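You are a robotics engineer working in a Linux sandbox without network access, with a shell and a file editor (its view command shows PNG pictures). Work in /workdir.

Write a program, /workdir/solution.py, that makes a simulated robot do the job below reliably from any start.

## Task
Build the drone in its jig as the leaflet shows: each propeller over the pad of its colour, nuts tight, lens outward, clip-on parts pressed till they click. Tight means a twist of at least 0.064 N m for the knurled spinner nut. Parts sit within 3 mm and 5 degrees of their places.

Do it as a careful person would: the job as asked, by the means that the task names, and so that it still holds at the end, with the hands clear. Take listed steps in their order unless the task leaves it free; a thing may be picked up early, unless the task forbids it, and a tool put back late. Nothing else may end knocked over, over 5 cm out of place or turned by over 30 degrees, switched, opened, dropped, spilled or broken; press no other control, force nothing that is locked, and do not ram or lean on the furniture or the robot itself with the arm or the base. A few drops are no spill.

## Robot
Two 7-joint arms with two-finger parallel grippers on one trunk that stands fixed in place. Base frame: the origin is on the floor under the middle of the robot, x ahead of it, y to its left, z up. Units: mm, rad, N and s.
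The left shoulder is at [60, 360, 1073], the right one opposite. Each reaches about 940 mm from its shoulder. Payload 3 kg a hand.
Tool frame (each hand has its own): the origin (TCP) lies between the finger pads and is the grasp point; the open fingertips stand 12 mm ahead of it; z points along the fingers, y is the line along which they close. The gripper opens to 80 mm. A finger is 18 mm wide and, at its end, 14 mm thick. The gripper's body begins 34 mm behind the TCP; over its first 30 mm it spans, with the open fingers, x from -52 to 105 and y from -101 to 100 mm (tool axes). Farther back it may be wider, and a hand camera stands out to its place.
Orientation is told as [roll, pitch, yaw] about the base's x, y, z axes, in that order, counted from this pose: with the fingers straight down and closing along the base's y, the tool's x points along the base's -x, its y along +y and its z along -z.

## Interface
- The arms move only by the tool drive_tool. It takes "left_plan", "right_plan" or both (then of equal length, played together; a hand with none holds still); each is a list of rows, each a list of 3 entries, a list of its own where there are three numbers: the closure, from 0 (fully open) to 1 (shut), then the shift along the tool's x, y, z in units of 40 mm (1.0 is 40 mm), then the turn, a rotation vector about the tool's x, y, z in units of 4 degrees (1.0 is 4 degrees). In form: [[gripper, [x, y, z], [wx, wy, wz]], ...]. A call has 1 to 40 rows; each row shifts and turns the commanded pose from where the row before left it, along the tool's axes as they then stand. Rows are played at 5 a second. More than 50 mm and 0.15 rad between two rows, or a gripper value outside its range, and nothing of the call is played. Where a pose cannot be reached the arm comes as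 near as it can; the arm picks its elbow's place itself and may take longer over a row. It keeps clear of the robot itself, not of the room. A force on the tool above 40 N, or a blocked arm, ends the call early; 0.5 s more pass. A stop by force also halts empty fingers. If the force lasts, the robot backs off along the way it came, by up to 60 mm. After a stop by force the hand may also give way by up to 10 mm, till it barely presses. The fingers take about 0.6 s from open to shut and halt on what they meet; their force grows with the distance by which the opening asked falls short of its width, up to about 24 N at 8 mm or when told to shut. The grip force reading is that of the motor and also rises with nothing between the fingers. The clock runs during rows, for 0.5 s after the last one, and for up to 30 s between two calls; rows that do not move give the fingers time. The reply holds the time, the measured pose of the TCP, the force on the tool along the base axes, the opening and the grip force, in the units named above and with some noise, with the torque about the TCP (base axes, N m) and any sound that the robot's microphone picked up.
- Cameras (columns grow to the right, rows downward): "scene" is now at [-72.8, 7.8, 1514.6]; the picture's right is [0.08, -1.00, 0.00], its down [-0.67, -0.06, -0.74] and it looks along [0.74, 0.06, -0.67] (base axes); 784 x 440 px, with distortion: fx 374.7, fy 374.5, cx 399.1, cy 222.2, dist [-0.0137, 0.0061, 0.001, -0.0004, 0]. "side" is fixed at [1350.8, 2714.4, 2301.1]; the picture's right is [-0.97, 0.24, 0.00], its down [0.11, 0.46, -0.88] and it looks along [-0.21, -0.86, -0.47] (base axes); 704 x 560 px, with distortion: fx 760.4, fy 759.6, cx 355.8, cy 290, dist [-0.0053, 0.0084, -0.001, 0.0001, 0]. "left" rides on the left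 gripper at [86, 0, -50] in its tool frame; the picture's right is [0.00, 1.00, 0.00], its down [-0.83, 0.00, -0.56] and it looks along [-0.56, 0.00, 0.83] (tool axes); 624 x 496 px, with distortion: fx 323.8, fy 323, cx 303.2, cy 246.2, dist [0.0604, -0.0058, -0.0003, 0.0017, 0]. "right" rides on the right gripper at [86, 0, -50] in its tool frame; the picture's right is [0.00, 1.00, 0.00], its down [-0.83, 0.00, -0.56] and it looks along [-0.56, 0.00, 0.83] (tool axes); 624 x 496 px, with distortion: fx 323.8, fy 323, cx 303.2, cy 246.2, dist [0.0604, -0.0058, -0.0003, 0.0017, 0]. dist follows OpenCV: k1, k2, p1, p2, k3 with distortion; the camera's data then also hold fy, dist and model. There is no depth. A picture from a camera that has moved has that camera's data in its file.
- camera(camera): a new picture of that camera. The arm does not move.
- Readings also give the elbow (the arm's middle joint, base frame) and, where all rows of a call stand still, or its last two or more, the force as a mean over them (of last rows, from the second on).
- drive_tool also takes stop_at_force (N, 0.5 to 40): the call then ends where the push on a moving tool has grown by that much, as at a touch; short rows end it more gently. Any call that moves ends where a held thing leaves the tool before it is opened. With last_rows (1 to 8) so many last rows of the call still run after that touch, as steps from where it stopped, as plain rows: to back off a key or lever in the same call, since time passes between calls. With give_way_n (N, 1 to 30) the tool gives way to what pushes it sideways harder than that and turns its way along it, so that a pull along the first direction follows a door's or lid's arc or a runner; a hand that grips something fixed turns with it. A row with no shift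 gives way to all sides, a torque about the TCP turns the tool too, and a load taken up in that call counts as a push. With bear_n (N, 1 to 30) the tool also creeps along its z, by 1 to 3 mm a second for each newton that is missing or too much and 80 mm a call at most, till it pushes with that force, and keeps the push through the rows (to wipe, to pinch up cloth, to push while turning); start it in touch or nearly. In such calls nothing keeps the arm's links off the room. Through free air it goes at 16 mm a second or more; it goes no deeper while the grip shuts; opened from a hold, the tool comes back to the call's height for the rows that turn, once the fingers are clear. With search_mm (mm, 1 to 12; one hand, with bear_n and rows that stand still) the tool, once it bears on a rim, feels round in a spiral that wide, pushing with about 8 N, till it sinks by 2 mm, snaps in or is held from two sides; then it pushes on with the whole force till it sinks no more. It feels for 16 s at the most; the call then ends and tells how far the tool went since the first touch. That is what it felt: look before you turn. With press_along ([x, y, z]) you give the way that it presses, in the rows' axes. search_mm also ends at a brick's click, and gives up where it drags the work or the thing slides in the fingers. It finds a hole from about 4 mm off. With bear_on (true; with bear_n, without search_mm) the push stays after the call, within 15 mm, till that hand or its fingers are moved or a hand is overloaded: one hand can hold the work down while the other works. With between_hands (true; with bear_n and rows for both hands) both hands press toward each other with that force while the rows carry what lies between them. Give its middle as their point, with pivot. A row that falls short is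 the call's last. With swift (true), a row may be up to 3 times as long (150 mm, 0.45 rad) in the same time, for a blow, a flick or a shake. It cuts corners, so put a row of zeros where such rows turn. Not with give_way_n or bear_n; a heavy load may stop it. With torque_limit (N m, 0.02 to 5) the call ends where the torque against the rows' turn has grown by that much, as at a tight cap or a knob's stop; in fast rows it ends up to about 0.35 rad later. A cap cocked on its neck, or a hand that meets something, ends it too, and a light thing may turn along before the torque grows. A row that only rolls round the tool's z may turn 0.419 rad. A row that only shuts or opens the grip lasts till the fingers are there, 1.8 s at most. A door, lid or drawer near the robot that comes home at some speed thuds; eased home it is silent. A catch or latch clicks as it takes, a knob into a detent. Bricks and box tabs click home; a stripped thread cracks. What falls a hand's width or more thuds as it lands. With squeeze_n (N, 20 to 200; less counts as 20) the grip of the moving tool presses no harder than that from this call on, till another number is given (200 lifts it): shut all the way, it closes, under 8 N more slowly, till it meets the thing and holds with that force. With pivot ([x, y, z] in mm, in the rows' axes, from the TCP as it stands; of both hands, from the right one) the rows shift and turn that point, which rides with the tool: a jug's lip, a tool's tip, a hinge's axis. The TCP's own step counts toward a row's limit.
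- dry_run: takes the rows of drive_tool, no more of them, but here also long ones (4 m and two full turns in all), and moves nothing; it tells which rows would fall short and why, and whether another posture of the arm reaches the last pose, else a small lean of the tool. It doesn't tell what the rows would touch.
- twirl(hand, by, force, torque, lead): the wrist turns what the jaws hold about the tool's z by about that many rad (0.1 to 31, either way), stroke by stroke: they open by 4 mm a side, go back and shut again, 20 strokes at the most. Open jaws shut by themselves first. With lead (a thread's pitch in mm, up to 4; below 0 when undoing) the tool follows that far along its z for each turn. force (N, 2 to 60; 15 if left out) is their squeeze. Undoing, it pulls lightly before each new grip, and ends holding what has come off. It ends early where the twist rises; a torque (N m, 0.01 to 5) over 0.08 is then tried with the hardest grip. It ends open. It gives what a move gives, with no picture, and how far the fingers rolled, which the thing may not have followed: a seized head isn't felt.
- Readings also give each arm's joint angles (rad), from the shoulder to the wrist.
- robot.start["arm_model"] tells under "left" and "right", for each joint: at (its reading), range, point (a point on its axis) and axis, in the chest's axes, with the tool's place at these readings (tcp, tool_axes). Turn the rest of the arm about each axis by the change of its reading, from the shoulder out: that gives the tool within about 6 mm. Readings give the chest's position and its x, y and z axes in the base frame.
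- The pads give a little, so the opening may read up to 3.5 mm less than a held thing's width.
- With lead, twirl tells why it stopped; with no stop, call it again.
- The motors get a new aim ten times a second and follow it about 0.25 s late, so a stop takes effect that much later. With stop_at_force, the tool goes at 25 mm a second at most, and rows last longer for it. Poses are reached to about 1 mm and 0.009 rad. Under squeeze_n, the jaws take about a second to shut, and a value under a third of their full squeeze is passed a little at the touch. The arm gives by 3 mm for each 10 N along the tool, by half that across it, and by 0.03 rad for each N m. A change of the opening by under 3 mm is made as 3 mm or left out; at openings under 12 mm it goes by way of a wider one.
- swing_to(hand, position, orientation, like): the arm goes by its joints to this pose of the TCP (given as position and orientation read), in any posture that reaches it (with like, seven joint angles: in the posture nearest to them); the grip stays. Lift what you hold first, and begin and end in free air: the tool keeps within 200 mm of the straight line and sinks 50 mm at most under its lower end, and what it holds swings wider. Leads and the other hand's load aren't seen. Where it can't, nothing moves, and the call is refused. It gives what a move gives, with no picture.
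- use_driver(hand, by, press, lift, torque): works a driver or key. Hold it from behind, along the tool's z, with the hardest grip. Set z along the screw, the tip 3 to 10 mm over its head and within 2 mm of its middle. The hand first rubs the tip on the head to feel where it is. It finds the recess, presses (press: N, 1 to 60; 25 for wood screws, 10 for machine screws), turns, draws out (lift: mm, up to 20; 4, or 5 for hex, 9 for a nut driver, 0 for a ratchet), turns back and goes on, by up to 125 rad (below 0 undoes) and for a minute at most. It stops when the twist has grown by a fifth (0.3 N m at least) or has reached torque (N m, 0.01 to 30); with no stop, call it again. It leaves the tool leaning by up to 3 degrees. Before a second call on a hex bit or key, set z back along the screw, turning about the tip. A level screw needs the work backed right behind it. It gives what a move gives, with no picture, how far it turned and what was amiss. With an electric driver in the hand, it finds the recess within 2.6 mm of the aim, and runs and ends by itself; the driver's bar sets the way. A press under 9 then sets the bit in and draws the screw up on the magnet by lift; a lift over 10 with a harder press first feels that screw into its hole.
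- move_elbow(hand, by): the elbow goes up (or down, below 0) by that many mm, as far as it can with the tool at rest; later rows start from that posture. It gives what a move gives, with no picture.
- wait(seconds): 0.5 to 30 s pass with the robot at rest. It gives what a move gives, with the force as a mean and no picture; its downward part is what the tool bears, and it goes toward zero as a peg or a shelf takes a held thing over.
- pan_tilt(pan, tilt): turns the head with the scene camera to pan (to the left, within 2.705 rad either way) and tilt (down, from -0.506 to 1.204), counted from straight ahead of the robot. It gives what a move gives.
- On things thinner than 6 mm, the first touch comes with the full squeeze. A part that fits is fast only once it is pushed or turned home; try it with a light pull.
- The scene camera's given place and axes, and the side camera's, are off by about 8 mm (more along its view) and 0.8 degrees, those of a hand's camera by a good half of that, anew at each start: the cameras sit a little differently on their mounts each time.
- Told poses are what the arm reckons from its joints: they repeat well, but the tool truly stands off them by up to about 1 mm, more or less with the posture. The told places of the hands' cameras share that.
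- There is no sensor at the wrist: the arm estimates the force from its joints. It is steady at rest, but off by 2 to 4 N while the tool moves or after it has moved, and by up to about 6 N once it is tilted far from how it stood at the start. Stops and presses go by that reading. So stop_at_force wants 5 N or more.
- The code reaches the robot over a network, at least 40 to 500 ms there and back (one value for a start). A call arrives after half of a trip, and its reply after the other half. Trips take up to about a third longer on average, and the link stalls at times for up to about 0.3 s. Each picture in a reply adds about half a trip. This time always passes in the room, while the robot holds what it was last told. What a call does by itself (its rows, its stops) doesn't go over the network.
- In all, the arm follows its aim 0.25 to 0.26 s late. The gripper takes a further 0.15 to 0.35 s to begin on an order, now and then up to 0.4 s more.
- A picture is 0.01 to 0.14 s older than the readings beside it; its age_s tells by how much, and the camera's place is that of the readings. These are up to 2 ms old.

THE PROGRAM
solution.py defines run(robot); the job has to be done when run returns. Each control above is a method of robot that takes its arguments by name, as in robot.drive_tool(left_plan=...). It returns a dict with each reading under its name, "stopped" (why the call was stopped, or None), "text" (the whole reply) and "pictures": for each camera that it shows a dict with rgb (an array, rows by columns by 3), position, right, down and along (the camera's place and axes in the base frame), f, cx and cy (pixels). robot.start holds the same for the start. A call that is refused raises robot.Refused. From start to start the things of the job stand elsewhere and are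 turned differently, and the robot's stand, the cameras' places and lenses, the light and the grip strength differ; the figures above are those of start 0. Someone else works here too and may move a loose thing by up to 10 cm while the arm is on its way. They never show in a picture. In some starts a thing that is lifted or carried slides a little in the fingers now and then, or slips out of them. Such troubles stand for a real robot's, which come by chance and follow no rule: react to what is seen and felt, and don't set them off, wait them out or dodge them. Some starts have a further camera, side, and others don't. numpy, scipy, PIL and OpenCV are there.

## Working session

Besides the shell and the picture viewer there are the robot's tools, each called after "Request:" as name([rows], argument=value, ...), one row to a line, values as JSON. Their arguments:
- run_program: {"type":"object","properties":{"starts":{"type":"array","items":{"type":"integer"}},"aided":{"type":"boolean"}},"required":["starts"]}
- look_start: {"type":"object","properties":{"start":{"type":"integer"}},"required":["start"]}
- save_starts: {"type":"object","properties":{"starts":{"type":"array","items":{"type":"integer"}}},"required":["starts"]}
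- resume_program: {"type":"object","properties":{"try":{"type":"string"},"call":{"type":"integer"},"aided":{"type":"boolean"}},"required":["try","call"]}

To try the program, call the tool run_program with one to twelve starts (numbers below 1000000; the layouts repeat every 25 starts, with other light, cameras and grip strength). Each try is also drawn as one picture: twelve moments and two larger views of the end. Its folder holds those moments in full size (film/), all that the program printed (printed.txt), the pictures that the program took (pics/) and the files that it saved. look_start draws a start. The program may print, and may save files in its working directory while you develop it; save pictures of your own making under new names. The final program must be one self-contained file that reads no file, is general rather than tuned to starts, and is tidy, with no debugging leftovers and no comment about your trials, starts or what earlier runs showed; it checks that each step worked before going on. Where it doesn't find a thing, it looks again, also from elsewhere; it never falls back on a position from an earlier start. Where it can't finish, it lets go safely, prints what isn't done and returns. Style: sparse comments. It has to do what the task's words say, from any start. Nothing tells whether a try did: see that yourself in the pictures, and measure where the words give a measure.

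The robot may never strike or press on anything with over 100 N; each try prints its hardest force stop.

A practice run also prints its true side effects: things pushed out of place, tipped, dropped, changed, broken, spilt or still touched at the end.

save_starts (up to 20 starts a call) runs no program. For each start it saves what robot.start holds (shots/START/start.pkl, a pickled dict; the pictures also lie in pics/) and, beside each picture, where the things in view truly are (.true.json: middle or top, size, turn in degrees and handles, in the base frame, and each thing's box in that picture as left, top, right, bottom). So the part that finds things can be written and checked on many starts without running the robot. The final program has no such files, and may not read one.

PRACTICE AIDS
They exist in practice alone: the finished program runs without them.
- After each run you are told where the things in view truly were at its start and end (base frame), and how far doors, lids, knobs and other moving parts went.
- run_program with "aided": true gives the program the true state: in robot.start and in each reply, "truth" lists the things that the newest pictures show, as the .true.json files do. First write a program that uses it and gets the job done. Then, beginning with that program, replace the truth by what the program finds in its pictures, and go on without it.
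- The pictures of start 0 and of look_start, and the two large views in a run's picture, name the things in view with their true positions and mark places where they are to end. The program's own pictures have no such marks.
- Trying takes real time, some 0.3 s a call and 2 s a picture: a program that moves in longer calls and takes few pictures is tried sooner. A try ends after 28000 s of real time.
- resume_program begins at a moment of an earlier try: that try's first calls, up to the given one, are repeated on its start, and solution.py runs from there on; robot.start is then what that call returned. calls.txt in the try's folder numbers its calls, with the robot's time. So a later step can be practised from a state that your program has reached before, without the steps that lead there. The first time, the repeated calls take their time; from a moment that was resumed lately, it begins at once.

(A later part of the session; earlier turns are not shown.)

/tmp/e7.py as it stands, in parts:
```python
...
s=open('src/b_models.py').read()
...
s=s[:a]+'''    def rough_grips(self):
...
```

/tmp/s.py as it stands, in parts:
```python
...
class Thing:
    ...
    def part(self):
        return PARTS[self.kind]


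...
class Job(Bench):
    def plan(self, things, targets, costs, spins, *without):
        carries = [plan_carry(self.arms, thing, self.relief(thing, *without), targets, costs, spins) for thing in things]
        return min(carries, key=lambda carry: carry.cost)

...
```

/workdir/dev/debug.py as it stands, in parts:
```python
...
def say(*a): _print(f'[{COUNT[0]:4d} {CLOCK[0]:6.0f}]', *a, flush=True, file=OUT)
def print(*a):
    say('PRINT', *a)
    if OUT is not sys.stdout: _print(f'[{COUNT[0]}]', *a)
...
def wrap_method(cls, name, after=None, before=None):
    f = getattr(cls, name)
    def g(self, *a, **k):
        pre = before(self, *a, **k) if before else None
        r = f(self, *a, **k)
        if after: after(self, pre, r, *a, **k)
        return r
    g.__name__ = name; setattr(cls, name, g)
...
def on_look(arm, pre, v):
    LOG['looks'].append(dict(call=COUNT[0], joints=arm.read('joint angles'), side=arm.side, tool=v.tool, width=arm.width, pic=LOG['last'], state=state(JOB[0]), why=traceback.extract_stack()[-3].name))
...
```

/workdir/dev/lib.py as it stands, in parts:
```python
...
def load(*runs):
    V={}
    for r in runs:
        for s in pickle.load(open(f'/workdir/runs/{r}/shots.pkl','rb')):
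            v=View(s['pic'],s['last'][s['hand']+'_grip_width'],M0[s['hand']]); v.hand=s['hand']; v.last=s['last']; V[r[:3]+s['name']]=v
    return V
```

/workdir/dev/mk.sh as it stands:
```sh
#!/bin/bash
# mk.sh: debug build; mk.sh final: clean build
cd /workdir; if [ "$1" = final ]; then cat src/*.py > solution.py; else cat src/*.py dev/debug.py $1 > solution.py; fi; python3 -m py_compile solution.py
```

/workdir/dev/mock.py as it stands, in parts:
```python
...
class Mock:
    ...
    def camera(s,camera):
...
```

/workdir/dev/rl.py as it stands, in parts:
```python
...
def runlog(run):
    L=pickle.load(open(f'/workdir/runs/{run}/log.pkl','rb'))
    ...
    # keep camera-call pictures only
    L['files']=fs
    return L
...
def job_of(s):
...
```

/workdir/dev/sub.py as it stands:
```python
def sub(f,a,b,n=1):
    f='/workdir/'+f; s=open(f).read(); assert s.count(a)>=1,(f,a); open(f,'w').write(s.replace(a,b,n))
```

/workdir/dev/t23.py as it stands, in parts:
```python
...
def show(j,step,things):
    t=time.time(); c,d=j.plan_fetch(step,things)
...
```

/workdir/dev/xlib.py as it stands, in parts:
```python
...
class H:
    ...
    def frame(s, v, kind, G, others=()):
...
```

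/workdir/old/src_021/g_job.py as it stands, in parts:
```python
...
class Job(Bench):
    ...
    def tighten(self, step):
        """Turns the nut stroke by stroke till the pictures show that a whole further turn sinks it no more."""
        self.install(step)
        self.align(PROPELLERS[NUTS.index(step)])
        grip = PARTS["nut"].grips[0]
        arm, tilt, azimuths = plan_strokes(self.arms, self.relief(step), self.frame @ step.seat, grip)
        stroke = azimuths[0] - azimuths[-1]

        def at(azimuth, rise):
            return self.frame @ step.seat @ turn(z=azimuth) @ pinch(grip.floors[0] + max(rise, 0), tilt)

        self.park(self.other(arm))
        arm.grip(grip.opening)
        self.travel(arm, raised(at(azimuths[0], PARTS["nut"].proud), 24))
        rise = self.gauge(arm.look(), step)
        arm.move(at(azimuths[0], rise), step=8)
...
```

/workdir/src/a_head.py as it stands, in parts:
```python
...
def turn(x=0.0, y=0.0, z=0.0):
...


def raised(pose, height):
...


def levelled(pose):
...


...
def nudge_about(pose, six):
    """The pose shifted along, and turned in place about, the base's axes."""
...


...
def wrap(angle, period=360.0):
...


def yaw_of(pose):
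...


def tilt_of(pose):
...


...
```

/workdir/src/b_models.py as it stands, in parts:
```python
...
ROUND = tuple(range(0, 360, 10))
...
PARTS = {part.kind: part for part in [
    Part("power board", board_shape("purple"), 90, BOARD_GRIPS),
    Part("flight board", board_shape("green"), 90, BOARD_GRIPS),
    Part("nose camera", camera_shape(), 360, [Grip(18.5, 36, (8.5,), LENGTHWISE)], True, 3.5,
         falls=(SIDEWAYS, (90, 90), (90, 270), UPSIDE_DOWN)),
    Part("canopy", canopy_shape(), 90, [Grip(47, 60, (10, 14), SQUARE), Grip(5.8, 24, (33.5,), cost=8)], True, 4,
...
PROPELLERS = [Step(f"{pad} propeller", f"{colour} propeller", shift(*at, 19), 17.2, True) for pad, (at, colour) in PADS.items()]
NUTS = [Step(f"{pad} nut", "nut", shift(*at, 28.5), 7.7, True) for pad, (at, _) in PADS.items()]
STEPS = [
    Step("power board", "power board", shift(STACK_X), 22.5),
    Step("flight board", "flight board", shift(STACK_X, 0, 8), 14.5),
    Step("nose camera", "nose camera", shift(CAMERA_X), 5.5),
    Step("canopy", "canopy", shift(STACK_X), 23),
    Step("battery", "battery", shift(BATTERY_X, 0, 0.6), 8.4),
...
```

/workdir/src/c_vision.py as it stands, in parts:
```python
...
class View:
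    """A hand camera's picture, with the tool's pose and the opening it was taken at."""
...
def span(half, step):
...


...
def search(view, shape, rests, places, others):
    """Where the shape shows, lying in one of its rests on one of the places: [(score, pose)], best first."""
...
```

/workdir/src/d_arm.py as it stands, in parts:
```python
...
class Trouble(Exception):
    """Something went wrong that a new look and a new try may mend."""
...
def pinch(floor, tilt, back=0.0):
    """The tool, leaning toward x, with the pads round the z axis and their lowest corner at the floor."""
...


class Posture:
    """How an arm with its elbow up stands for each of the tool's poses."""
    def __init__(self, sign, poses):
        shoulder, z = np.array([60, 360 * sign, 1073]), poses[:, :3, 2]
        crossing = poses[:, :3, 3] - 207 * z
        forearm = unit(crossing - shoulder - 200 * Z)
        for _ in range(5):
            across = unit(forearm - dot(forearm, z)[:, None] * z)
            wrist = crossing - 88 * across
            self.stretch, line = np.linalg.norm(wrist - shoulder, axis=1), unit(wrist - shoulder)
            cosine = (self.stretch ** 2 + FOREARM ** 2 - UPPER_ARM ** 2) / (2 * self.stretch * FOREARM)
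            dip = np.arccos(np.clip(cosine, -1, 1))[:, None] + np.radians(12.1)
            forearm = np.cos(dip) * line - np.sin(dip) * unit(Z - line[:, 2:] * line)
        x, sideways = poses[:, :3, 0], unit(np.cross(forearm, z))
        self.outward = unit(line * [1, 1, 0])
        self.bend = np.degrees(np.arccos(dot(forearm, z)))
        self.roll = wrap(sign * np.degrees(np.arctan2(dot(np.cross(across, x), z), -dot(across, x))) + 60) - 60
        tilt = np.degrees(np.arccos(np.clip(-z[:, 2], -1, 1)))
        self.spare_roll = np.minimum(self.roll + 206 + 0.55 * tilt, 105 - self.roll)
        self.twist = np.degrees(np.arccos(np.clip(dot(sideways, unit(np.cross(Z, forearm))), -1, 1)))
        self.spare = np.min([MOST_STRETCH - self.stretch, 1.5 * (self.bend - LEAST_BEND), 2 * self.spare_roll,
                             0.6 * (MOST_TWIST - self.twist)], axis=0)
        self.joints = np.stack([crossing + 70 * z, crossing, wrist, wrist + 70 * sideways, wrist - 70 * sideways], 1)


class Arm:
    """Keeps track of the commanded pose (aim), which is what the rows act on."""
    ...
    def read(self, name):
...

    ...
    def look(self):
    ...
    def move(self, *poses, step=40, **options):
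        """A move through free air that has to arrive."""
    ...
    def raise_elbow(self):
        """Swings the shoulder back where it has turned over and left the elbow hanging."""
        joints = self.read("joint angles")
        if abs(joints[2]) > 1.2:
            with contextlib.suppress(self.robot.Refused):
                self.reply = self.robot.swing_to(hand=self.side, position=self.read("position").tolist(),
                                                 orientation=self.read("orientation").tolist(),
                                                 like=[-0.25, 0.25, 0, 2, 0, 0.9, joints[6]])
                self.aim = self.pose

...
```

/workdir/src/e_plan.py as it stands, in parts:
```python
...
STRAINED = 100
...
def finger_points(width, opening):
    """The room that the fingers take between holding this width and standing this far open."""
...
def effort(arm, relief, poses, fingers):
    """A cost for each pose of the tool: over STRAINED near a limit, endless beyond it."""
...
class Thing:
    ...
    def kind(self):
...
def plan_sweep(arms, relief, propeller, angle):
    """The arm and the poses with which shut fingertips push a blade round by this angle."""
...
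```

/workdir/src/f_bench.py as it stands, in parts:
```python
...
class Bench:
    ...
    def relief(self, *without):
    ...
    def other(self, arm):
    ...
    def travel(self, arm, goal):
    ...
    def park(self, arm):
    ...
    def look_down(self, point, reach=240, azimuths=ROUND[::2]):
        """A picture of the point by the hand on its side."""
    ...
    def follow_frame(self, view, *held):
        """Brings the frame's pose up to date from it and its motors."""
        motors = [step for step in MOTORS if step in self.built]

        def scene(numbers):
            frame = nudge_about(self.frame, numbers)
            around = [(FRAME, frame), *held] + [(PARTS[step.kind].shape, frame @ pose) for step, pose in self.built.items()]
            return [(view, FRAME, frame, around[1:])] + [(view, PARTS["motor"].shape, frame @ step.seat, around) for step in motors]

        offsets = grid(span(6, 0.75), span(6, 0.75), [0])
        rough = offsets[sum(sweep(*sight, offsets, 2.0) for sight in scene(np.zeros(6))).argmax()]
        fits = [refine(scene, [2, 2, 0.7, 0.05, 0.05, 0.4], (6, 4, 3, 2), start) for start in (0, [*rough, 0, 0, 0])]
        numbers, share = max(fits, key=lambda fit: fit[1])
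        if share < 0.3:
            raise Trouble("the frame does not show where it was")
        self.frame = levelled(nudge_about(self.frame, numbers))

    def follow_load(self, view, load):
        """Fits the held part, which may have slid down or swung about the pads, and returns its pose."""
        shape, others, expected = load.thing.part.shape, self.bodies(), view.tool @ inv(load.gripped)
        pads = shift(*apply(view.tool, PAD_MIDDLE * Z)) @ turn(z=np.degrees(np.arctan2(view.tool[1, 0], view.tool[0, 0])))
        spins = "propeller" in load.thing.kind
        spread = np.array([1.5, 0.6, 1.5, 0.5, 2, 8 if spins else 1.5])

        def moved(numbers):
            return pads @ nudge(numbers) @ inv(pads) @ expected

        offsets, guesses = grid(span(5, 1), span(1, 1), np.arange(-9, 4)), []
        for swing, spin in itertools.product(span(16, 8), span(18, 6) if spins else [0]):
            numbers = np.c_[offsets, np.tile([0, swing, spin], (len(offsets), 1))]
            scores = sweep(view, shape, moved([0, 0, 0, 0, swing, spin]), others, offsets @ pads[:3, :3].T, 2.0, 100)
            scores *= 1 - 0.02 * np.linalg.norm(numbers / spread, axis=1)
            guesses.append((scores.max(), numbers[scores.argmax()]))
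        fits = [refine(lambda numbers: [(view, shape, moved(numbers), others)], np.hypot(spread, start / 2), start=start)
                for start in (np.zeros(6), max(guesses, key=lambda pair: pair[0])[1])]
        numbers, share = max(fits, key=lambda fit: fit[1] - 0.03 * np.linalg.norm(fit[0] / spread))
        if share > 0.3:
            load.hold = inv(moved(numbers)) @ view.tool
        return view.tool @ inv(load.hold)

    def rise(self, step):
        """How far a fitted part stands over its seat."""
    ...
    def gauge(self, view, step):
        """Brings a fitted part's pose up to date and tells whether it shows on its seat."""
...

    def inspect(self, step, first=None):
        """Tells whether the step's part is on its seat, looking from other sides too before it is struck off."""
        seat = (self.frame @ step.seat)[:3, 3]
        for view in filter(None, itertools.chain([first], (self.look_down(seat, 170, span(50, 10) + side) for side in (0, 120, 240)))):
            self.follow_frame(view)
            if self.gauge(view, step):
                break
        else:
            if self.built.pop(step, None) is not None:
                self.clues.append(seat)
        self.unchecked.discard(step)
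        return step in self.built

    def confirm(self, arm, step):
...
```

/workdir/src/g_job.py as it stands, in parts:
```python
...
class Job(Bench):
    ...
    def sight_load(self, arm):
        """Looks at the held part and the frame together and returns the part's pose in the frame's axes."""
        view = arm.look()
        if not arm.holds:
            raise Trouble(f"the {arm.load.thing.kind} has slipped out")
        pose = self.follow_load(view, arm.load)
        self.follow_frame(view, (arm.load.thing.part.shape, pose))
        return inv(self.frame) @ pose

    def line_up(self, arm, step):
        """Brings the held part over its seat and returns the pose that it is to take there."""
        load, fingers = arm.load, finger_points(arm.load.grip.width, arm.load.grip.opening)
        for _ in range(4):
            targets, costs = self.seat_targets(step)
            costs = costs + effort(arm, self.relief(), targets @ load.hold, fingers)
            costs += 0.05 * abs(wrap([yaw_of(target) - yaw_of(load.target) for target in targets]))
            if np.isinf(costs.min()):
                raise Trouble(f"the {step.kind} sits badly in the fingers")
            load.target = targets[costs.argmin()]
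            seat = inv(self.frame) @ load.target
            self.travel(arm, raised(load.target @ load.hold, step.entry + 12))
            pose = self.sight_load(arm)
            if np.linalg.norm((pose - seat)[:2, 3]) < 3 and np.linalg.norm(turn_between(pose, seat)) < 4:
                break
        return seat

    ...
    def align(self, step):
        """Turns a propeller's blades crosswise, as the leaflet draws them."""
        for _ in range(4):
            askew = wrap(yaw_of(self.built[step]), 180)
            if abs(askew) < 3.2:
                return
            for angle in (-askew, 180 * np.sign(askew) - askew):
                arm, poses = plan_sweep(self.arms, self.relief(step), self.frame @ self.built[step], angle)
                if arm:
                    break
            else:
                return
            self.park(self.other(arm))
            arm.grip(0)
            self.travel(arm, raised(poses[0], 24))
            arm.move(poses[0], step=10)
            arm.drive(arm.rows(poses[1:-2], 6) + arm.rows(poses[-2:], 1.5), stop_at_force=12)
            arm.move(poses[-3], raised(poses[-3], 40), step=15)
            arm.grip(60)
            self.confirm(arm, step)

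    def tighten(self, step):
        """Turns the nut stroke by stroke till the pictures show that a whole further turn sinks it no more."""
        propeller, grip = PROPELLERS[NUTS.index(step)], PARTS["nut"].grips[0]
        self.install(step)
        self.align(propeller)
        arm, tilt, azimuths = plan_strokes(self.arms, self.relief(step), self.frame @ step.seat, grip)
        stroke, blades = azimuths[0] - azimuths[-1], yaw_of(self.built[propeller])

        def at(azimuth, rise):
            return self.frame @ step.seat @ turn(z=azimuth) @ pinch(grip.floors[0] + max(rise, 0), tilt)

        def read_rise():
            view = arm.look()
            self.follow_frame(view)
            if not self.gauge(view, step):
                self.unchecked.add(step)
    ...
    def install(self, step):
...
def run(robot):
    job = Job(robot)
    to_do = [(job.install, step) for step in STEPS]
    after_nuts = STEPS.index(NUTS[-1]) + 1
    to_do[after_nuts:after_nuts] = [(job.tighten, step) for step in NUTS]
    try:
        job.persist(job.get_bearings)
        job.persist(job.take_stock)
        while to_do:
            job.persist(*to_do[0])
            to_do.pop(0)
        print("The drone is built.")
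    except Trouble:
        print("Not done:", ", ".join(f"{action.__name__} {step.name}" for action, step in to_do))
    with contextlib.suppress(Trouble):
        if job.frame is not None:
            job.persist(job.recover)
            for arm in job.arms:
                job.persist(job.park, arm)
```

```bash
cd /workdir && for s in 31; do grep -n 'PRINT\|==' runs/022_start$s/log.txt | sed -n 7,14p | cut -c1-150; awk '/== install far right motor/,/== install near right motor/' runs/022_start$s/log.txt | grep -v '  frame' | cut -c1-190; done; echo; grep -B8 -A8 'does not show' runs/022_start34/log.txt | cut -c1-200
```

```text
72:[ 156    289] == install far left motor real 402 cpu 36
82:[ 174    316] == install far right motor real 436 cpu 37
128:[ 229    386] PRINT the far right motor does not go on.
140:[ 248    425] PRINT the motor is not where it was.
153:[ 273    474] == install near right motor real 654 cpu 45
163:[ 291    499] == install near left motor real 687 cpu 46
174:[ 310    531] == install far left propeller real 727 cpu 47
184:[ 326    556] == install far right propeller real 756 cpu 49
[ 174    316] == install far right motor real 436 cpu 37
[ 174    316]  take motor right cost 12.6 w27.3 [592.3  -98.25 747.31] az-30 t27 W505 b25 r-63 s67 -> az20 t27 W698 b28 r-176 s2
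[ 178    327]   follow motor [592.3  -98.25 747.31] [ 0.51  0.14  0.03 -0.    0.   -0.02] 0.41 
[ 182    333]   took w 25.6 grip 42.3
[ 184    337]   load [ 0.06  0.02  0.21 -0.01 -0.02 -0.02] [0.67, 0.69]
[ 184    337]   sight [ 0.81 -1.   48.81 -0.17  0.12 -0.29] F [-0.3  0.6  0.5] w 25.6
[ 188    342]   lower False off [ 0.76  0.13 28.16] F [0.  1.2 1.5]
[ 189    342]   load [ 0.06  0.04  0.24 -0.04  0.07 -0.03] [0.69, 0.69]
[ 189    342]   sight [ 0.98  0.07 29.04 -0.05 -0.05 -0.22] F [0.  1.2 1.5] w 25.6
[ 192    345]   load [ 0.03  0.01  0.17 -0.03  0.04 -0.02] [0.67, 0.66]
[ 192    345]   sight [ 0.93 -0.36 47.85 -0.   -0.18 -0.12] F [0.1 0.5 1. ] w 25.6
[ 196    350]   lower False off [ 0.37  0.72 27.81] F [-0.7 -1.1  3. ]
[ 197    350]   load [ 0.07  0.03  0.27 -0.03  0.06 -0.04] [0.73, 0.73]
[ 197    350]   sight [ 0.49  0.84 28.24 -0.13  0.34  0.29] F [-0.7 -1.1  3. ] w 25.6
[ 200    354]   load [ 0.03  0.    0.15 -0.02 -0.   -0.01] [0.69, 0.66]
[ 200    354]   sight [ 0.16 -0.22 48.19 -0.13 -0.15  0.29] F [0.2 0.8 0.4] w 25.6
[ 203    358]   lower False off [ 0.61  0.44 35.69] F [-0.9  1.7  1. ]
[ 204    358]   load [ 0.07  0.07  0.34 -0.02  0.06 -0.03] [0.65, 0.67]
[ 204    358]   sight [ 2.16  0.33 36.08 -0.12  0.04 -0.22] F [-0.9  1.7  1. ] w 25.6
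[ 207    362]   load [-0.01 -0.    0.11 -0.   -0.01 -0.02] [0.64, 0.6]
[ 207    362]   sight [ 0.12 -0.01 47.87 -0.1  -0.03 -0.14] F [-0.1  1.8 -0.1] w 25.6
[ 211    367]   lower False off [ 0.2   0.49 27.66] F [0.9 0.8 2.2]
[ 212    367]   load [ 0.05  0.02  0.31 -0.08  0.23 -0.  ] [0.7, 0.7]
[ 212    367]   sight [-1.46  0.71 28.08  0.39  0.3   0.5 ] F [0.9 0.8 2.2] w 25.6
[ 215    370]   load [-0.03 -0.01  0.06 -0.02  0.02 -0.01] [0.63, 0.63]
[ 215    370]   sight [-0.57  0.23 47.76 -0.08 -0.11 -0.06] F [-0.2  1.4  0.2] w 25.6
[ 219    375]   lower False off [ 0.72 -0.19 27.5 ] F [ 0.1 -0.4  0.6]
[ 220    375]   load [ 0.04  0.04  0.32 -0.06  0.18 -0.01] [0.7, 0.74]
[ 220    375]   sight [ 0.81  1.28 27.82 -0.12  0.05 -0.05] F [ 0.1 -0.4  0.6] w 25.6
[ 223    379]   load [ 0.01 -0.    0.16 -0.02  0.02 -0.02] [0.64, 0.64]
[ 223    379]   sight [ 0.51 -0.43 48.71 -0.08 -0.11 -0.25] F [-0.7  0.9  0.4] w 25.6
[ 227    384]   lower False off [ 0.63  0.11 27.54] F [-0.9  0.7  1.1]
[ 228    384]   load [ 0.01  0.    0.2  -0.13  0.31 -0.02] [0.67, 0.67]
[ 228    384]   sight [ 0.59 -1.59 27.85 -0.14  0.2   0.29] F [-0.9  0.7  1.1] w 25.6
[ 229    386] PRINT the far right motor does not go on.
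[ 229    386]  RECOVER [('left', array([611.7, 511.5, 943.8]), 41.8, array([-0.46,  0.24,  0.2 ,  2.12, -0.06,  0.79, -2.85])), ('right', array([854.2, -33.9, 848. ]), 25.6, array([ 0.04,  1
[ 232    392]   load [ 0.04 -0.02  0.19  0.05  0.15 -0.02] [0.73, 0.73]
[ 235    395]   lower True off [-0.11  0.37  0.68] F [-0.5  1.2 -0.8]
[ 239    399]   follow motor [610.85  61.37 742.43] [ 0.17  0.96 -0.13  0.    0.   -0.14] 0.34 
[ 239    399]   set aside az-20 t27 W584 b31 r-80 s48
[ 241    403]   gauge far right motor NOT SEEN 0.08
[ 244    413]   gauge far right motor NOT SEEN 0.14
[ 244    413]  take motor right cost 12.5 w27.3 [611.02  62.33 742.31] az-10 t27 W584 b24 r-84 s55 -> az20 t27 W698 b28 r-176 s2
[ 248    425]   follow motor [611.02  62.33 742.31] [ 0.07 -0.23 -0.08  0.    0.    0.03] 0.31 GONE
[ 248    425] PRINT the motor is not where it was.
[ 248    425]  RECOVER [('left', array([611.7, 511.5, 943.8]), 41.8, array([-0.46,  0.24,  0.2 ,  2.12, -0.06,  0.79, -2.85])), ('right', array([610.2,  62.7, 788.6]), 42.5, array([ 0.36,  0
[ 252    437]   cands [('motor', 0.37, 615.0, 60.0), (('motor', 90, 0), 0.28, 615.0, 60.0), (('motor', 180, 0), 0.23, 612.0, 61.0)]
[ 255    448]   second motor 0.47 [-159.35    0.54  -38.87] yaw 0 tilt 0.0
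[ 255    448]  take motor right cost 12.5 w27.3 [611.13  61.65 742.67] az-10 t27 W583 b25 r-84 s55 -> az20 t27 W698 b28 r-176 s2
[ 258    454]   follow motor [611.13  61.65 742.67] [-0.26  0.57 -0.14  0.    0.   -0.02] 0.33 
[ 262    460]   took w 26.6 grip 42.1
[ 264    464]   load [-0.12 -0.08 -0.03 -0.03  0.08  0.  ] [0.72, 0.72]
[ 264    464]   sight [-0.33 -0.02 47.95  0.04  0.18 -0.18] F [-0.1  0.9  0. ] w 26.6
[ 270    471]   lower True off [-0.06  0.63  0.23] F [-0.6  0.6 -0.1]
[ 273    474]   gauge far right motor [ 0.14 -0.02 -0.1   0.    0.   19.96] 0.48
[ 273    474] == install near right motor real 654 cpu 45

[ 537   1234]   frame [769.54  63.43 782.57] 0.75 [0.79, 0.78]
[ 537   1234]   gauge near right nut [  0.05  -0.03   0.54   0.     0.   -19.8 ] 0.4
[ 540   1249]   frame [768.78  63.87 782.26] 0.21 [0.71, 0.71]
[ 540   1249]   gauge near right nut [  0.     0.    -0.3    0.     0.   -19.78] 0.53
[ 543   1264]   frame [769.22  62.91 782.48] 0.03 [0.78, 0.78]
[ 543   1264]   gauge near right nut [  0.04  -0.02  -0.31   0.     0.   -19.71] 0.43
[ 544   1265] == tighten near left nut real 2904 cpu 78
[ 544   1265]   sweep -80.2 ('left', array([643.67, 130.41, 813.79]), 'az-30 t0 W542 b36 r-189 s0', array([661.6 , 199.68, 813.79]))
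[ 552   1286] PRINT the frame does not show where it was.
[ 552   1286]  RECOVER [('left', array([652.4, 193.8, 853.7]), 59.9, array([-0.5 ,  0.71,  0.82,  1.93, -0.71,  0.82, -2.95])), ('right', array([ 611.4, -510.9,  944.6]), 59.6, array([-0.44,  0.23,  0
[ 553   1288]   sweep -80.2 ('left', array([643.67, 130.41, 813.79]), 'az-30 t0 W542 b36 r-189 s0', array([661.6 , 199.68, 813.79]))
[ 560   1302]   frame [770.94  64.54 782.41] -0.04 [0.52, 0.15]
[ 560   1302]   gauge near left propeller [   0.25    0.35   -1.09    0.      0.   -175.92] 0.75
[ 560   1302]   sweep -4.1 ('left', array([722.46, 127.04, 812.82]), 'az-30 t0 W617 b45 r-191 s0', array([708.76, 117.53, 812.82]))
[ 567   1314]   frame [770.61  63.77 781.55] -0.09 [0.78, 0.78]
[ 567   1314]   gauge near left propeller [  -0.87    1.1    -1.07    0.      0.   -178.32] 0.61
[ 567   1314]   strokes left 0 -105.19999999999999 285.6 12
```

```bash
cd /workdir && export OMP_NUM_THREADS=1 && python3 - <<'E'
import glob,re,collections
tot=collections.Counter(); jam=collections.Counter(); hs=collections.defaultdict(list); seq=[]
for f in sorted(glob.glob('runs/02[12]_start*/log.txt')):
    step=None; n=0
    for line in open(f):
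        m=re.search(r'== \w+ (.*) real',line)
        if m:
            if n: seq.append((step,n))
            step=m[1]; tot[step]+=1; n=0
        m=re.search(r'lower False off \[(.*?)\]',line)
        if m: n+=1; hs[step].append(round(float(m[1].split()[2]),1))
for k in hs: print(k,tot[k],[n for s,n in seq if s==k],hs[k])
E
cat > dev/t26.py <<'E'
exec(open('/workdir/dev/rl.py').read())
L=runlog('022_start27'); j=job_of(L['looks'][-1]['state']); print([s.name for s in STEPS if s not in j.built])
j.built[STEPS[-1]]=STEPS[-1].seat
for st in PROPELLERS:
    out=[]
    for a in (-85,-60,-30,-8,8,30,60,85):
        j.built[st]=st.seat@turn(z=a); r='--'
        for k,ang in enumerate((-a,180*np.sign(a)-a)):
            arm,p=plan_sweep(j.arms,j.relief(st),j.frame@j.built[st],ang)
            if arm: r=arm.side[0]+str(k)+f't{180-tilt_of(p[0]):.0f}'; break
        out.append(f'{a}:{r}')
    j.built[st]=st.seat; print(st.name,*out)
E
python3 dev/t26.py
```

```text
near left motor 22 [3, 1, 1] [27.7, 27.5, 35.3, 27.6, 28.6]
far left propeller 22 [1] [8.0, 8.1, 8.2, 13.5, 17.2, 8.8, 17.0, 8.3, 8.3, 15.9, 8.1, 7.9, 16.0, 7.5, 7.9, 15.6, 7.6, 7.9, 16.1, 7.9, 7.8, 15.8, 7.8, 8.1, 15.7, 7.8, 7.5, 15.9, 15.7, 7.9, 16.0, 8.4]
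battery 23 [1, 2, 2, 1] [3.9, 4.1, 3.8, 3.6, 4.5, 3.7, 3.8]
near right propeller 21 [1, 1, 1] [8.0, 7.8, 6.1]
near left propeller 20 [1, 1, 1, 3] [8.2, 8.2, 8.3, 8.2, 8.0, 15.7]
puck 20 [] [5.0, 4.1, 4.5, 4.4]
far right motor 22 [6] [28.2, 27.8, 35.7, 27.7, 27.5, 27.5]
far right propeller 21 [1] [7.7]
near left nut 40 [1, 1] [3.3, 2.4]
[]
far left propeller -85:l0t15 -60:l0t15 -30:l0t15 -8:l0t15 8:l0t8 30:l0t8 60:l0t8 85:l0t8
far right propeller -85:r0t15 -60:r0t15 -30:r0t15 -8:r0t15 8:l0t27 30:r0t21 60:r0t21 85:r0t21
near right propeller -85:r0t0 -60:r0t0 -30:l0t0 -8:l0t0 8:l0t0 30:l0t0 60:l0t0 85:l0t0
near left propeller -85:l0t0 -60:l0t0 -30:r0t0 -8:r0t0 8:l0t0 30:l0t0 60:l0t0 85:l0t0
```

```bash
cd /workdir && grep -c 'lower False' runs/02[12]_start*/log.txt | tr '\n' ' '; echo; f=$(grep -c 'lower False' runs/02[12]_start*/log.txt | sort -t: -k2 -n | tail -1 | cut -d: -f1); echo $f; awk '/== install far left propeller/,0' $f | grep -v '  frame\|  load' | cut -c1-170 | head -44
```

```text
runs/021_start14/log.txt:3 runs/021_start15/log.txt:0 runs/021_start16/log.txt:31 runs/021_start17/log.txt:1 runs/021_start18/log.txt:4 runs/021_start19/log.txt:0 runs/021_start20/log.txt:1 runs/021_start21/log.txt:0 runs/021_start22/log.txt:1 runs/021_start23/log.txt:0 runs/021_start24/log.txt:0 runs/021_start25/log.txt:2 runs/022_start26/log.txt:1 runs/022_start27/log.txt:2 runs/022_start28/log.txt:0 runs/022_start29/log.txt:1 runs/022_start30/log.txt:3 runs/022_start31/log.txt:6 runs/022_start32/log.txt:2 runs/022_start33/log.txt:1 runs/022_start34/log.txt:3 runs/022_start35/log.txt:2 runs/022_start36/log.txt:1 runs/022_start37/log.txt:1 
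runs/021_start16/log.txt
[ 235    453] == install far left propeller real 628 cpu 31
[ 235    453]  take teal propeller left cost 12.5 w14 [774.59 352.   755.33] az79 t21 W631 b44 r-75 s31 -> az20 t21 W682 b38 r-130 s20
[ 238    461]   follow teal propeller [774.59 352.   755.33] [ 0.33 -0.17 -0.46 -0.   -0.   -0.04] 0.62 
[ 242    468]   took w 12.7 grip 33.0
[ 244    472]   sight [ 0.07  0.15 28.96 -0.18  0.05  0.05] F [ 0.8 -1.   3. ] w 12.7
[ 249    480]   lower False off [ 0.22 -0.57  7.95] F [-2.2 -0.2  2.8]
[ 250    480]   sight [ 0.47 -0.92  8.21  0.3  -0.03  0.15] F [-2.2 -0.2  2.8] w 12.7
[ 253    485]   sight [ 0.17 -0.16 29.27 -0.17 -0.27  0.06] F [ 1.1 -0.5  2.2] w 12.7
[ 257    492]   lower True off [-0.14  0.62  0.26] F [-0.1 -1.   2.4]
[ 260    495] PRINT the far left propeller is not on its seat.
[ 260    495]  RECOVER [('left', array([854.1, 155.4, 837.1]), 31.9, array([ 0.27,  1.04,  0.01,  1.13, -0.36,  0.7 , -2.27])), ('right', array([ 429.1, -479.4, 1018.9]),
[ 261    498]  take teal propeller left cost 12.5 w14 [706.8  365.22 755.15] az79 t21 W567 b36 r-68 s37 -> az20 t21 W683 b39 r-130 s20
[ 264    503]   follow teal propeller [706.8  365.22 755.15] [-0.65  0.25 -0.29 -0.   -0.    0.04] 0.6 
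[ 268    510]   took w 13.0 grip 33.0
[ 270    514]   sight [ 0.2  -0.04 28.47 -0.32  0.41  7.46] F [-0.1 -1.2  0.4] w 12.7
[ 272    517]   sight [ 0.19  0.13 28.72  0.27  0.05 -0.05] F [ 1.1 -0.8  2. ] w 12.7
[ 277    525]   lower False off [ 0.32 -0.33  8.07] F [-1.4 -0.6  3.7]
[ 278    525]   sight [ 0.47  0.26  8.4   0.26  0.08 -0.03] F [-1.4 -0.6  3.7] w 12.7
[ 281    530]   sight [ 0.17  0.22 30.2  -0.08 -0.54 -0.28] F [-1.4 -0.4  1.4] w 12.7
[ 286    539]   lower False off [ 0.94 -0.04  8.23] F [-2.1 -0.4  4.7]
[ 287    539]   sight [ 0.64 -0.01  8.32 -0.3   0.38  0.15] F [-2.1 -0.4  4.7] w 12.7
[ 290    544]   sight [ 0.9   0.04 29.7  -0.08 -0.24  0.27] F [-1.2  0.2  0. ] w 12.7
[ 294    551]   lower False off [-0.63  0.15 13.52] F [-3.3  0.9  0.2]
[ 295    551]   sight [ 0.75  0.13 13.99 -0.25  0.42  0.06] F [-3.3  0.9  0.2] w 12.7
[ 298    556]   sight [ 1.12  0.33 30.96  0.58 -0.45 -0.13] F [-0.5  0.5  1.6] w 12.7
[ 302    563]   lower False off [ 0.67 -0.52 17.21] F [-0.9 -0.6  3.8]
[ 303    563]   sight [-1.49 -0.8  16.41 -0.26  0.28  0.28] F [-0.9 -0.6  3.8] w 12.7
[ 306    568]   sight [ 0.57  0.08 30.75  0.36 -0.66 -0.34] F [-0.5 -1.1  0.9] w 12.7
[ 311    577]   lower False off [ 1.96 -0.41  8.83] F [-3.7 -0.1  2.3]
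[ 312    577]   sight [ 2.01  1.29  8.8  -0.08  0.24  0.27] F [-3.7 -0.1  2.3] w 12.7
[ 315    582]   sight [ 0.44  0.12 29.77  0.4  -1.35 -0.23] F [ 0.1 -1.1  2.2] w 12.7
[ 319    589]   lower False off [ 1.67 -0.37 17.  ] F [-0.2 -0.6  3.6]
[ 320    589]   sight [ 0.64 -1.98 16.55 -0.48  1.03  0.26] F [-0.2 -0.6  3.6] w 12.7
[ 321    592] PRINT the far left propeller does not go on.
[ 321    592]  RECOVER [('left', array([853.7, 154.6, 845.5]), 12.7, array([ 0.21,  1.02,  0.09,  1.15, -0.36,  0.68, -2.45])), ('right', array([ 429.1, -479.4, 1018.9]),
[ 328    610]   lower True off [ 0.46 -0.05  0.03] F [-1.1 -1.7  2.2]
[ 332    614]   follow teal propeller [565.92 102.57 742.23] [ 0.89 -0.5  -0.57 -0.01  0.   -0.55] 0.63 
[ 332    614]   set aside az-99 t22 W489 b28 r62 s49
[ 332    614]  take teal propeller left cost 15.4 w14 [566.81 102.07 741.65] az-91 t15 W487 b21 r79 s41 -> az20 t15 W695 b47 r-137 s12
[ 335    618]   follow antenna [609.91  62.71 742.32] [-0.57 -0.28 -0.08 -0.   -0.01  0.07] 0.58 
[ 335    618]   follow teal propeller [566.81 102.07 741.65] [ 0.19  0.38 -0.18 -0.    0.    0.07] 0.63 
[ 339    626]   took w 12.7 grip 33.0
[ 341    635]   sight [-1.03 -0.5  28.21 -0.19  0.19  0.22] F [-0.4 -0.7  2.4] w 12.7
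[ 346    644]   lower False off [1.17 0.13 8.34] F [-0.7  0.   2.4]
```

```bash
cd /workdir && export OMP_NUM_THREADS=1 && python3 - <<'E'
import sys; sys.path.insert(0,'dev')
from sub import sub
sub('src/f_bench.py','''        """Brings the frame's pose up to date from it and its motors."""''','''        """Brings the frame's pose up to date from it and its motors, and tells whether they show."""''')
sub('src/f_bench.py','''        if share < 0.3:
            raise Trouble("the frame does not show where it was")
        self.frame = levelled(nudge_about(self.frame, numbers))
''','''        if share > 0.3:
            self.frame = levelled(nudge_about(self.frame, numbers))
        return share > 0.3
''')
sub('src/f_bench.py','''    def inspect(self, step, first=None):
        """Tells whether the step's part is on its seat, looking from other sides too before it is struck off."""
        seat = (self.frame @ step.seat)[:3, 3]
        for view in filter(None, itertools.chain([first], (self.look_down(seat, 170, span(50, 10) + side) for side in (0, 120, 240)))):
            self.follow_frame(view)
            if self.gauge(view, step):
                break
        else:
            if self.built.pop(step, None) is not None:
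                self.clues.append(seat)
        self.unchecked.discard(step)
        return step in self.built
''','''    def shows_seated(self, step, *views):
        """Gauges the step's part in these views, or else in new ones from one side after the other."""
        seat = (self.frame @ step.seat)[:3, 3]
        views = itertools.chain(views, (self.look_down(seat, 170, span(50, 10) + side) for side in (0, 120, 240)))
        return any(self.follow_frame(view) and self.gauge(view, step) for view in views if view)

    def inspect(self, step, *views):
        """Tells whether the step's part is on its seat, and strikes it off if not."""
        if not self.shows_seated(step, *views) and step in self.built:
            self.clues.append((self.frame @ self.built.pop(step))[:3, 3])
        self.unchecked.discard(step)
        return step in self.built
''')
sub('src/g_job.py','''        self.follow_frame(view, (arm.load.thing.part.shape, pose))
''','''        if not self.follow_frame(view, (arm.load.thing.part.shape, pose)):
            raise Trouble("the frame does not show where it was")
''')
sub('src/g_job.py','''        for _ in range(4):
            askew = wrap(yaw_of(self.built[step]), 180)
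            if abs(askew) < 3.2:
                return
''','''        for _ in range(5):
            askew = self.shows_seated(step) and wrap(yaw_of(self.built[step]), 180)
            if abs(askew) < 3:
                return
''')
sub('src/g_job.py','''            arm.grip(60)
            self.confirm(arm, step)
''','''            arm.grip(60)
''')
sub('src/g_job.py','''        propeller, grip = PROPELLERS[NUTS.index(step)], PARTS["nut"].grips[0]
        self.install(step)
        self.align(propeller)
''','''        self.install(step)
        grip = PARTS["nut"].grips[0]
''')
sub('src/g_job.py','''        stroke, blades = azimuths[0] - azimuths[-1], yaw_of(self.built[propeller])
''','''        stroke = azimuths[0] - azimuths[-1]
''')
sub('src/g_job.py','''            self.follow_frame(view)
            if not self.gauge(view, step):
                self.unchecked.add(step)
                raise Trouble(f"the {step.name} does not show")
            if self.rise(step) > 1 and self.gauge(view, propeller) and abs(wrap(yaw_of(self.built[propeller]) - blades, 180)) > 2.5:
                raise Trouble(f"the {propeller.name} has turned")
''','''            if not (self.follow_frame(view) and self.gauge(view, step)):
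                self.unchecked.add(step)
                raise Trouble(f"the {step.name} does not show")
''')
sub('src/g_job.py','''    to_do = [(job.install, step) for step in STEPS]
    after_nuts = STEPS.index(NUTS[-1]) + 1
    to_do[after_nuts:after_nuts] = [(job.tighten, step) for step in NUTS]
''','''    stages = [(job.install, STEPS[:-2]), (job.align, PROPELLERS), (job.tighten, NUTS), (job.install, STEPS[-2:]),
              (job.align, PROPELLERS)]
    to_do = [(action, step) for action, steps in stages for step in steps]
''')
sub('src/d_arm.py','abs(joints[2]) > 1.2','abs(joints[2]) > 0.8')
E
cat > dev/ex24.py <<'E'

# coned strokes forced on the near nuts, then twirls on them with the true turn logged
_plan_strokes = plan_strokes
def plan_strokes(arms, relief, seat, grip):
    if seat[0, 3] < JOB[0].frame[0, 3] and seat[1, 3] > JOB[0].frame[1, 3]:
        azimuths, fingers, plans = np.arange(360, 0, -4), finger_points(grip.width, grip.opening), []
        turns = np.array([seat @ turn(z=azimuth) for azimuth in azimuths])
        for arm, tilt in itertools.product(arms, range(34, 42, 2)):
            free = effort(arm, relief, turns @ pinch(grip.floors[0], tilt), fingers) < STRAINED
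            runs = [int(np.argmin(np.roll(free, -first))) for first in range(len(free))]
            first = int(np.argmax(runs)); window = min(4 * (runs[first] - 1), 70)
            if window >= 40:
                rows, middle = int(np.ceil(window / 8.4)), azimuths[first] - 2 * (runs[first] - 1)
                plans.append((window, arm, tilt, middle + np.linspace(window, -window, rows + 1) / 2))
        if plans:
            r = max(plans, key=lambda plan: plan[0])[1:]; say('  FORCED strokes', r[0].side, r[1], wrap(r[2][0]), r[2][0] - r[2][-1]); return r
    return _plan_strokes(arms, relief, seat, grip)
def true_nut(robot, arm, job, step):
    t = robot.camera(camera=arm.side).get('truth') or []
    at = (job.frame @ step.seat)[:2, 3]
    return [x for x in t if 'nut' in str(x.get('name', x)) and np.linalg.norm(np.array(x['middle'][:2]) - at) < 8]
_run0 = _run
def _run(robot):
    _run0(robot)
    job = JOB[0]; grip = PARTS['nut'].grips[0]
    for step, arm in ((NUTS[3], job.arms[0]), (NUTS[2], job.arms[1])):
        if step in job.built:
            poses = np.array([job.frame @ step.seat @ turn(z=a) @ pinch(grip.floors[0], 0) for a in ROUND])
            c = effort(arm, job.relief(step), poses, finger_points(grip.width, grip.opening)) + .1 * abs(Posture(arm.sign, poses).roll + 50)
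            arm.grip(grip.opening); job.travel(arm, raised(poses[c.argmin()], 26)); arm.move(poses[c.argmin()], step=8)
            try: say('NUT', true_nut(robot, arm, job, step))
            except Exception: say(traceback.format_exc()[-300:], str(robot.camera(camera=arm.side).get('truth'))[:600])
            r = robot.twirl(hand=arm.side, by=1.5, force=20, torque=0.075, lead=0.8); arm.reply = r; arm.aim = arm.pose
            say('TWIRL', step.name, r['stopped'], r['text'][:200])
            try: say('NUT', true_nut(robot, arm, job, step))
            except Exception: pass
            arm.grip(30); arm.move(raised(arm.aim, 40)); job.park(arm)
E
python3 -c "
import json; d=json.load(open('/workdir/shots/0/pics/000_left.true.json')); print(str(d)[:500])"; timeout 550 python3 dev/mock.py 5 /workdir/dev/ex24.py > /tmp/m5.txt 2>&1; grep 'PRINT\|CRASH\|FORCED\|sweep\|== align\|MOCK\|Error' /tmp/m5.txt | cut -c1-150 | head -40
```

```text
{'time_s': 0.0, 'things': [{'name': 'motor', 'centre': [672.0, -139.0, 757.0], 'size': [28.0, 28.0, 19.0], 'yaw': -83.0, 'tilt': 0, 'foot_top_z': [748.0, 767.0], 'box': [-15, 109, 30, 142]}, {'name': 'propeller', 'centre': [626.0, 395.0, 760.0], 'size': [127.0, 17.0, 9.0], 'yaw': -98.0, 'tilt': 0, 'foot_top_z': [756.0, 765.0], 'box': [455, 58, 584, 93]}, {'name': 'motor', 'centre': [680.0, -204.0, 757.0], 'size': [28.0, 28.0, 19.0], 'yaw': -83.0, 'tilt': 0, 'foot_top_z': [748.0, 767.0]}, {'name'
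[ 347    498] == align far left propeller real 45 cpu 46
[ 349    500]   sweep 80.0 ('left', array([812.63, 182.04, 810.9 ]), 'az-0 t15 W642 b32 r-161 s7', array([836.54, 114.68, 810.9 ]))
[ 357    515] == align far right propeller real 47 cpu 48
[ 360    524]   sweep -60.0 ('left', array([806.13, -42.68, 809.86]), 'az-30 t21 W699 b36 r-182 s1', array([830.38,  10.52, 809.86]))
[ 370    554] == align near right propeller real 49 cpu 50
[ 372    556]   sweep 30.0 ('right', array([731.75, -18.75, 813.78]), 'az30 t0 W668 b54 r-183 s0', array([707.66,   9.48, 813.78]))
[ 380    570] == align near left propeller real 51 cpu 52
[ 383    578]   sweep -60.1 ('left', array([731.36, 168.14, 812.29]), 'az-30 t0 W613 b44 r-194 s0', array([706.59, 115.04, 812.29]))
[ 522   1177]   FORCED strokes left 34 -163.0 70.0
[ 632   1515] == align far left propeller real 72 cpu 73
[ 635   1525] == align far right propeller real 73 cpu 74
[ 638   1533] == align near right propeller real 74 cpu 75
[ 640   1536] == align near left propeller real 75 cpu 75
[ 643   1544] PRINT The drone is built.
[ 649   1555] PRINT Traceback (most recent call last):
AttributeError: 'Mock' object has no attribute 'twirl'
```

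```bash
cd /workdir && python3 - <<'E'
import sys; sys.path.insert(0,'dev')
from sub import sub
s=open('dev/ex24.py').read()
a=s.index('def true_nut'); b=s.index('_run0 = _run')
s=s[:a]+'''TRUTH = [[]]
def _look(arm):
    r = arm.robot.camera(camera=arm.side); t = r.get('truth') or []; TRUTH[0] = t.get('things', []) if isinstance(t, dict) else t
    v = View(r["pictures"][arm.side], arm.pose, arm.width, arm.mount); on_look(arm, None, v); return v
Arm.look = _look
def near_truth(job, step):
    try: return [(x['centre'][2], x['yaw']) for x in TRUTH[0] if step.kind.split()[-1] in x['name'] and np.linalg.norm(np.array(x['centre'][:2]) - (job.frame @ step.seat)[:2, 3]) < 8]
    except Exception: return str(TRUTH[0])[:300]
wrap_method(Job, 'gauge', lambda j, pre, r, v, s: (s.kind == 'nut' or 'prop' in s.kind) and say('    truth', near_truth(j, s)))
def true_nut(robot, arm, job, step):
    arm.look(); return near_truth(job, step)
'''+s[b:]
open('dev/ex24.py','w').write(s)
E
dev/mk.sh dev/ex24.py
```

```text
(no output)
```

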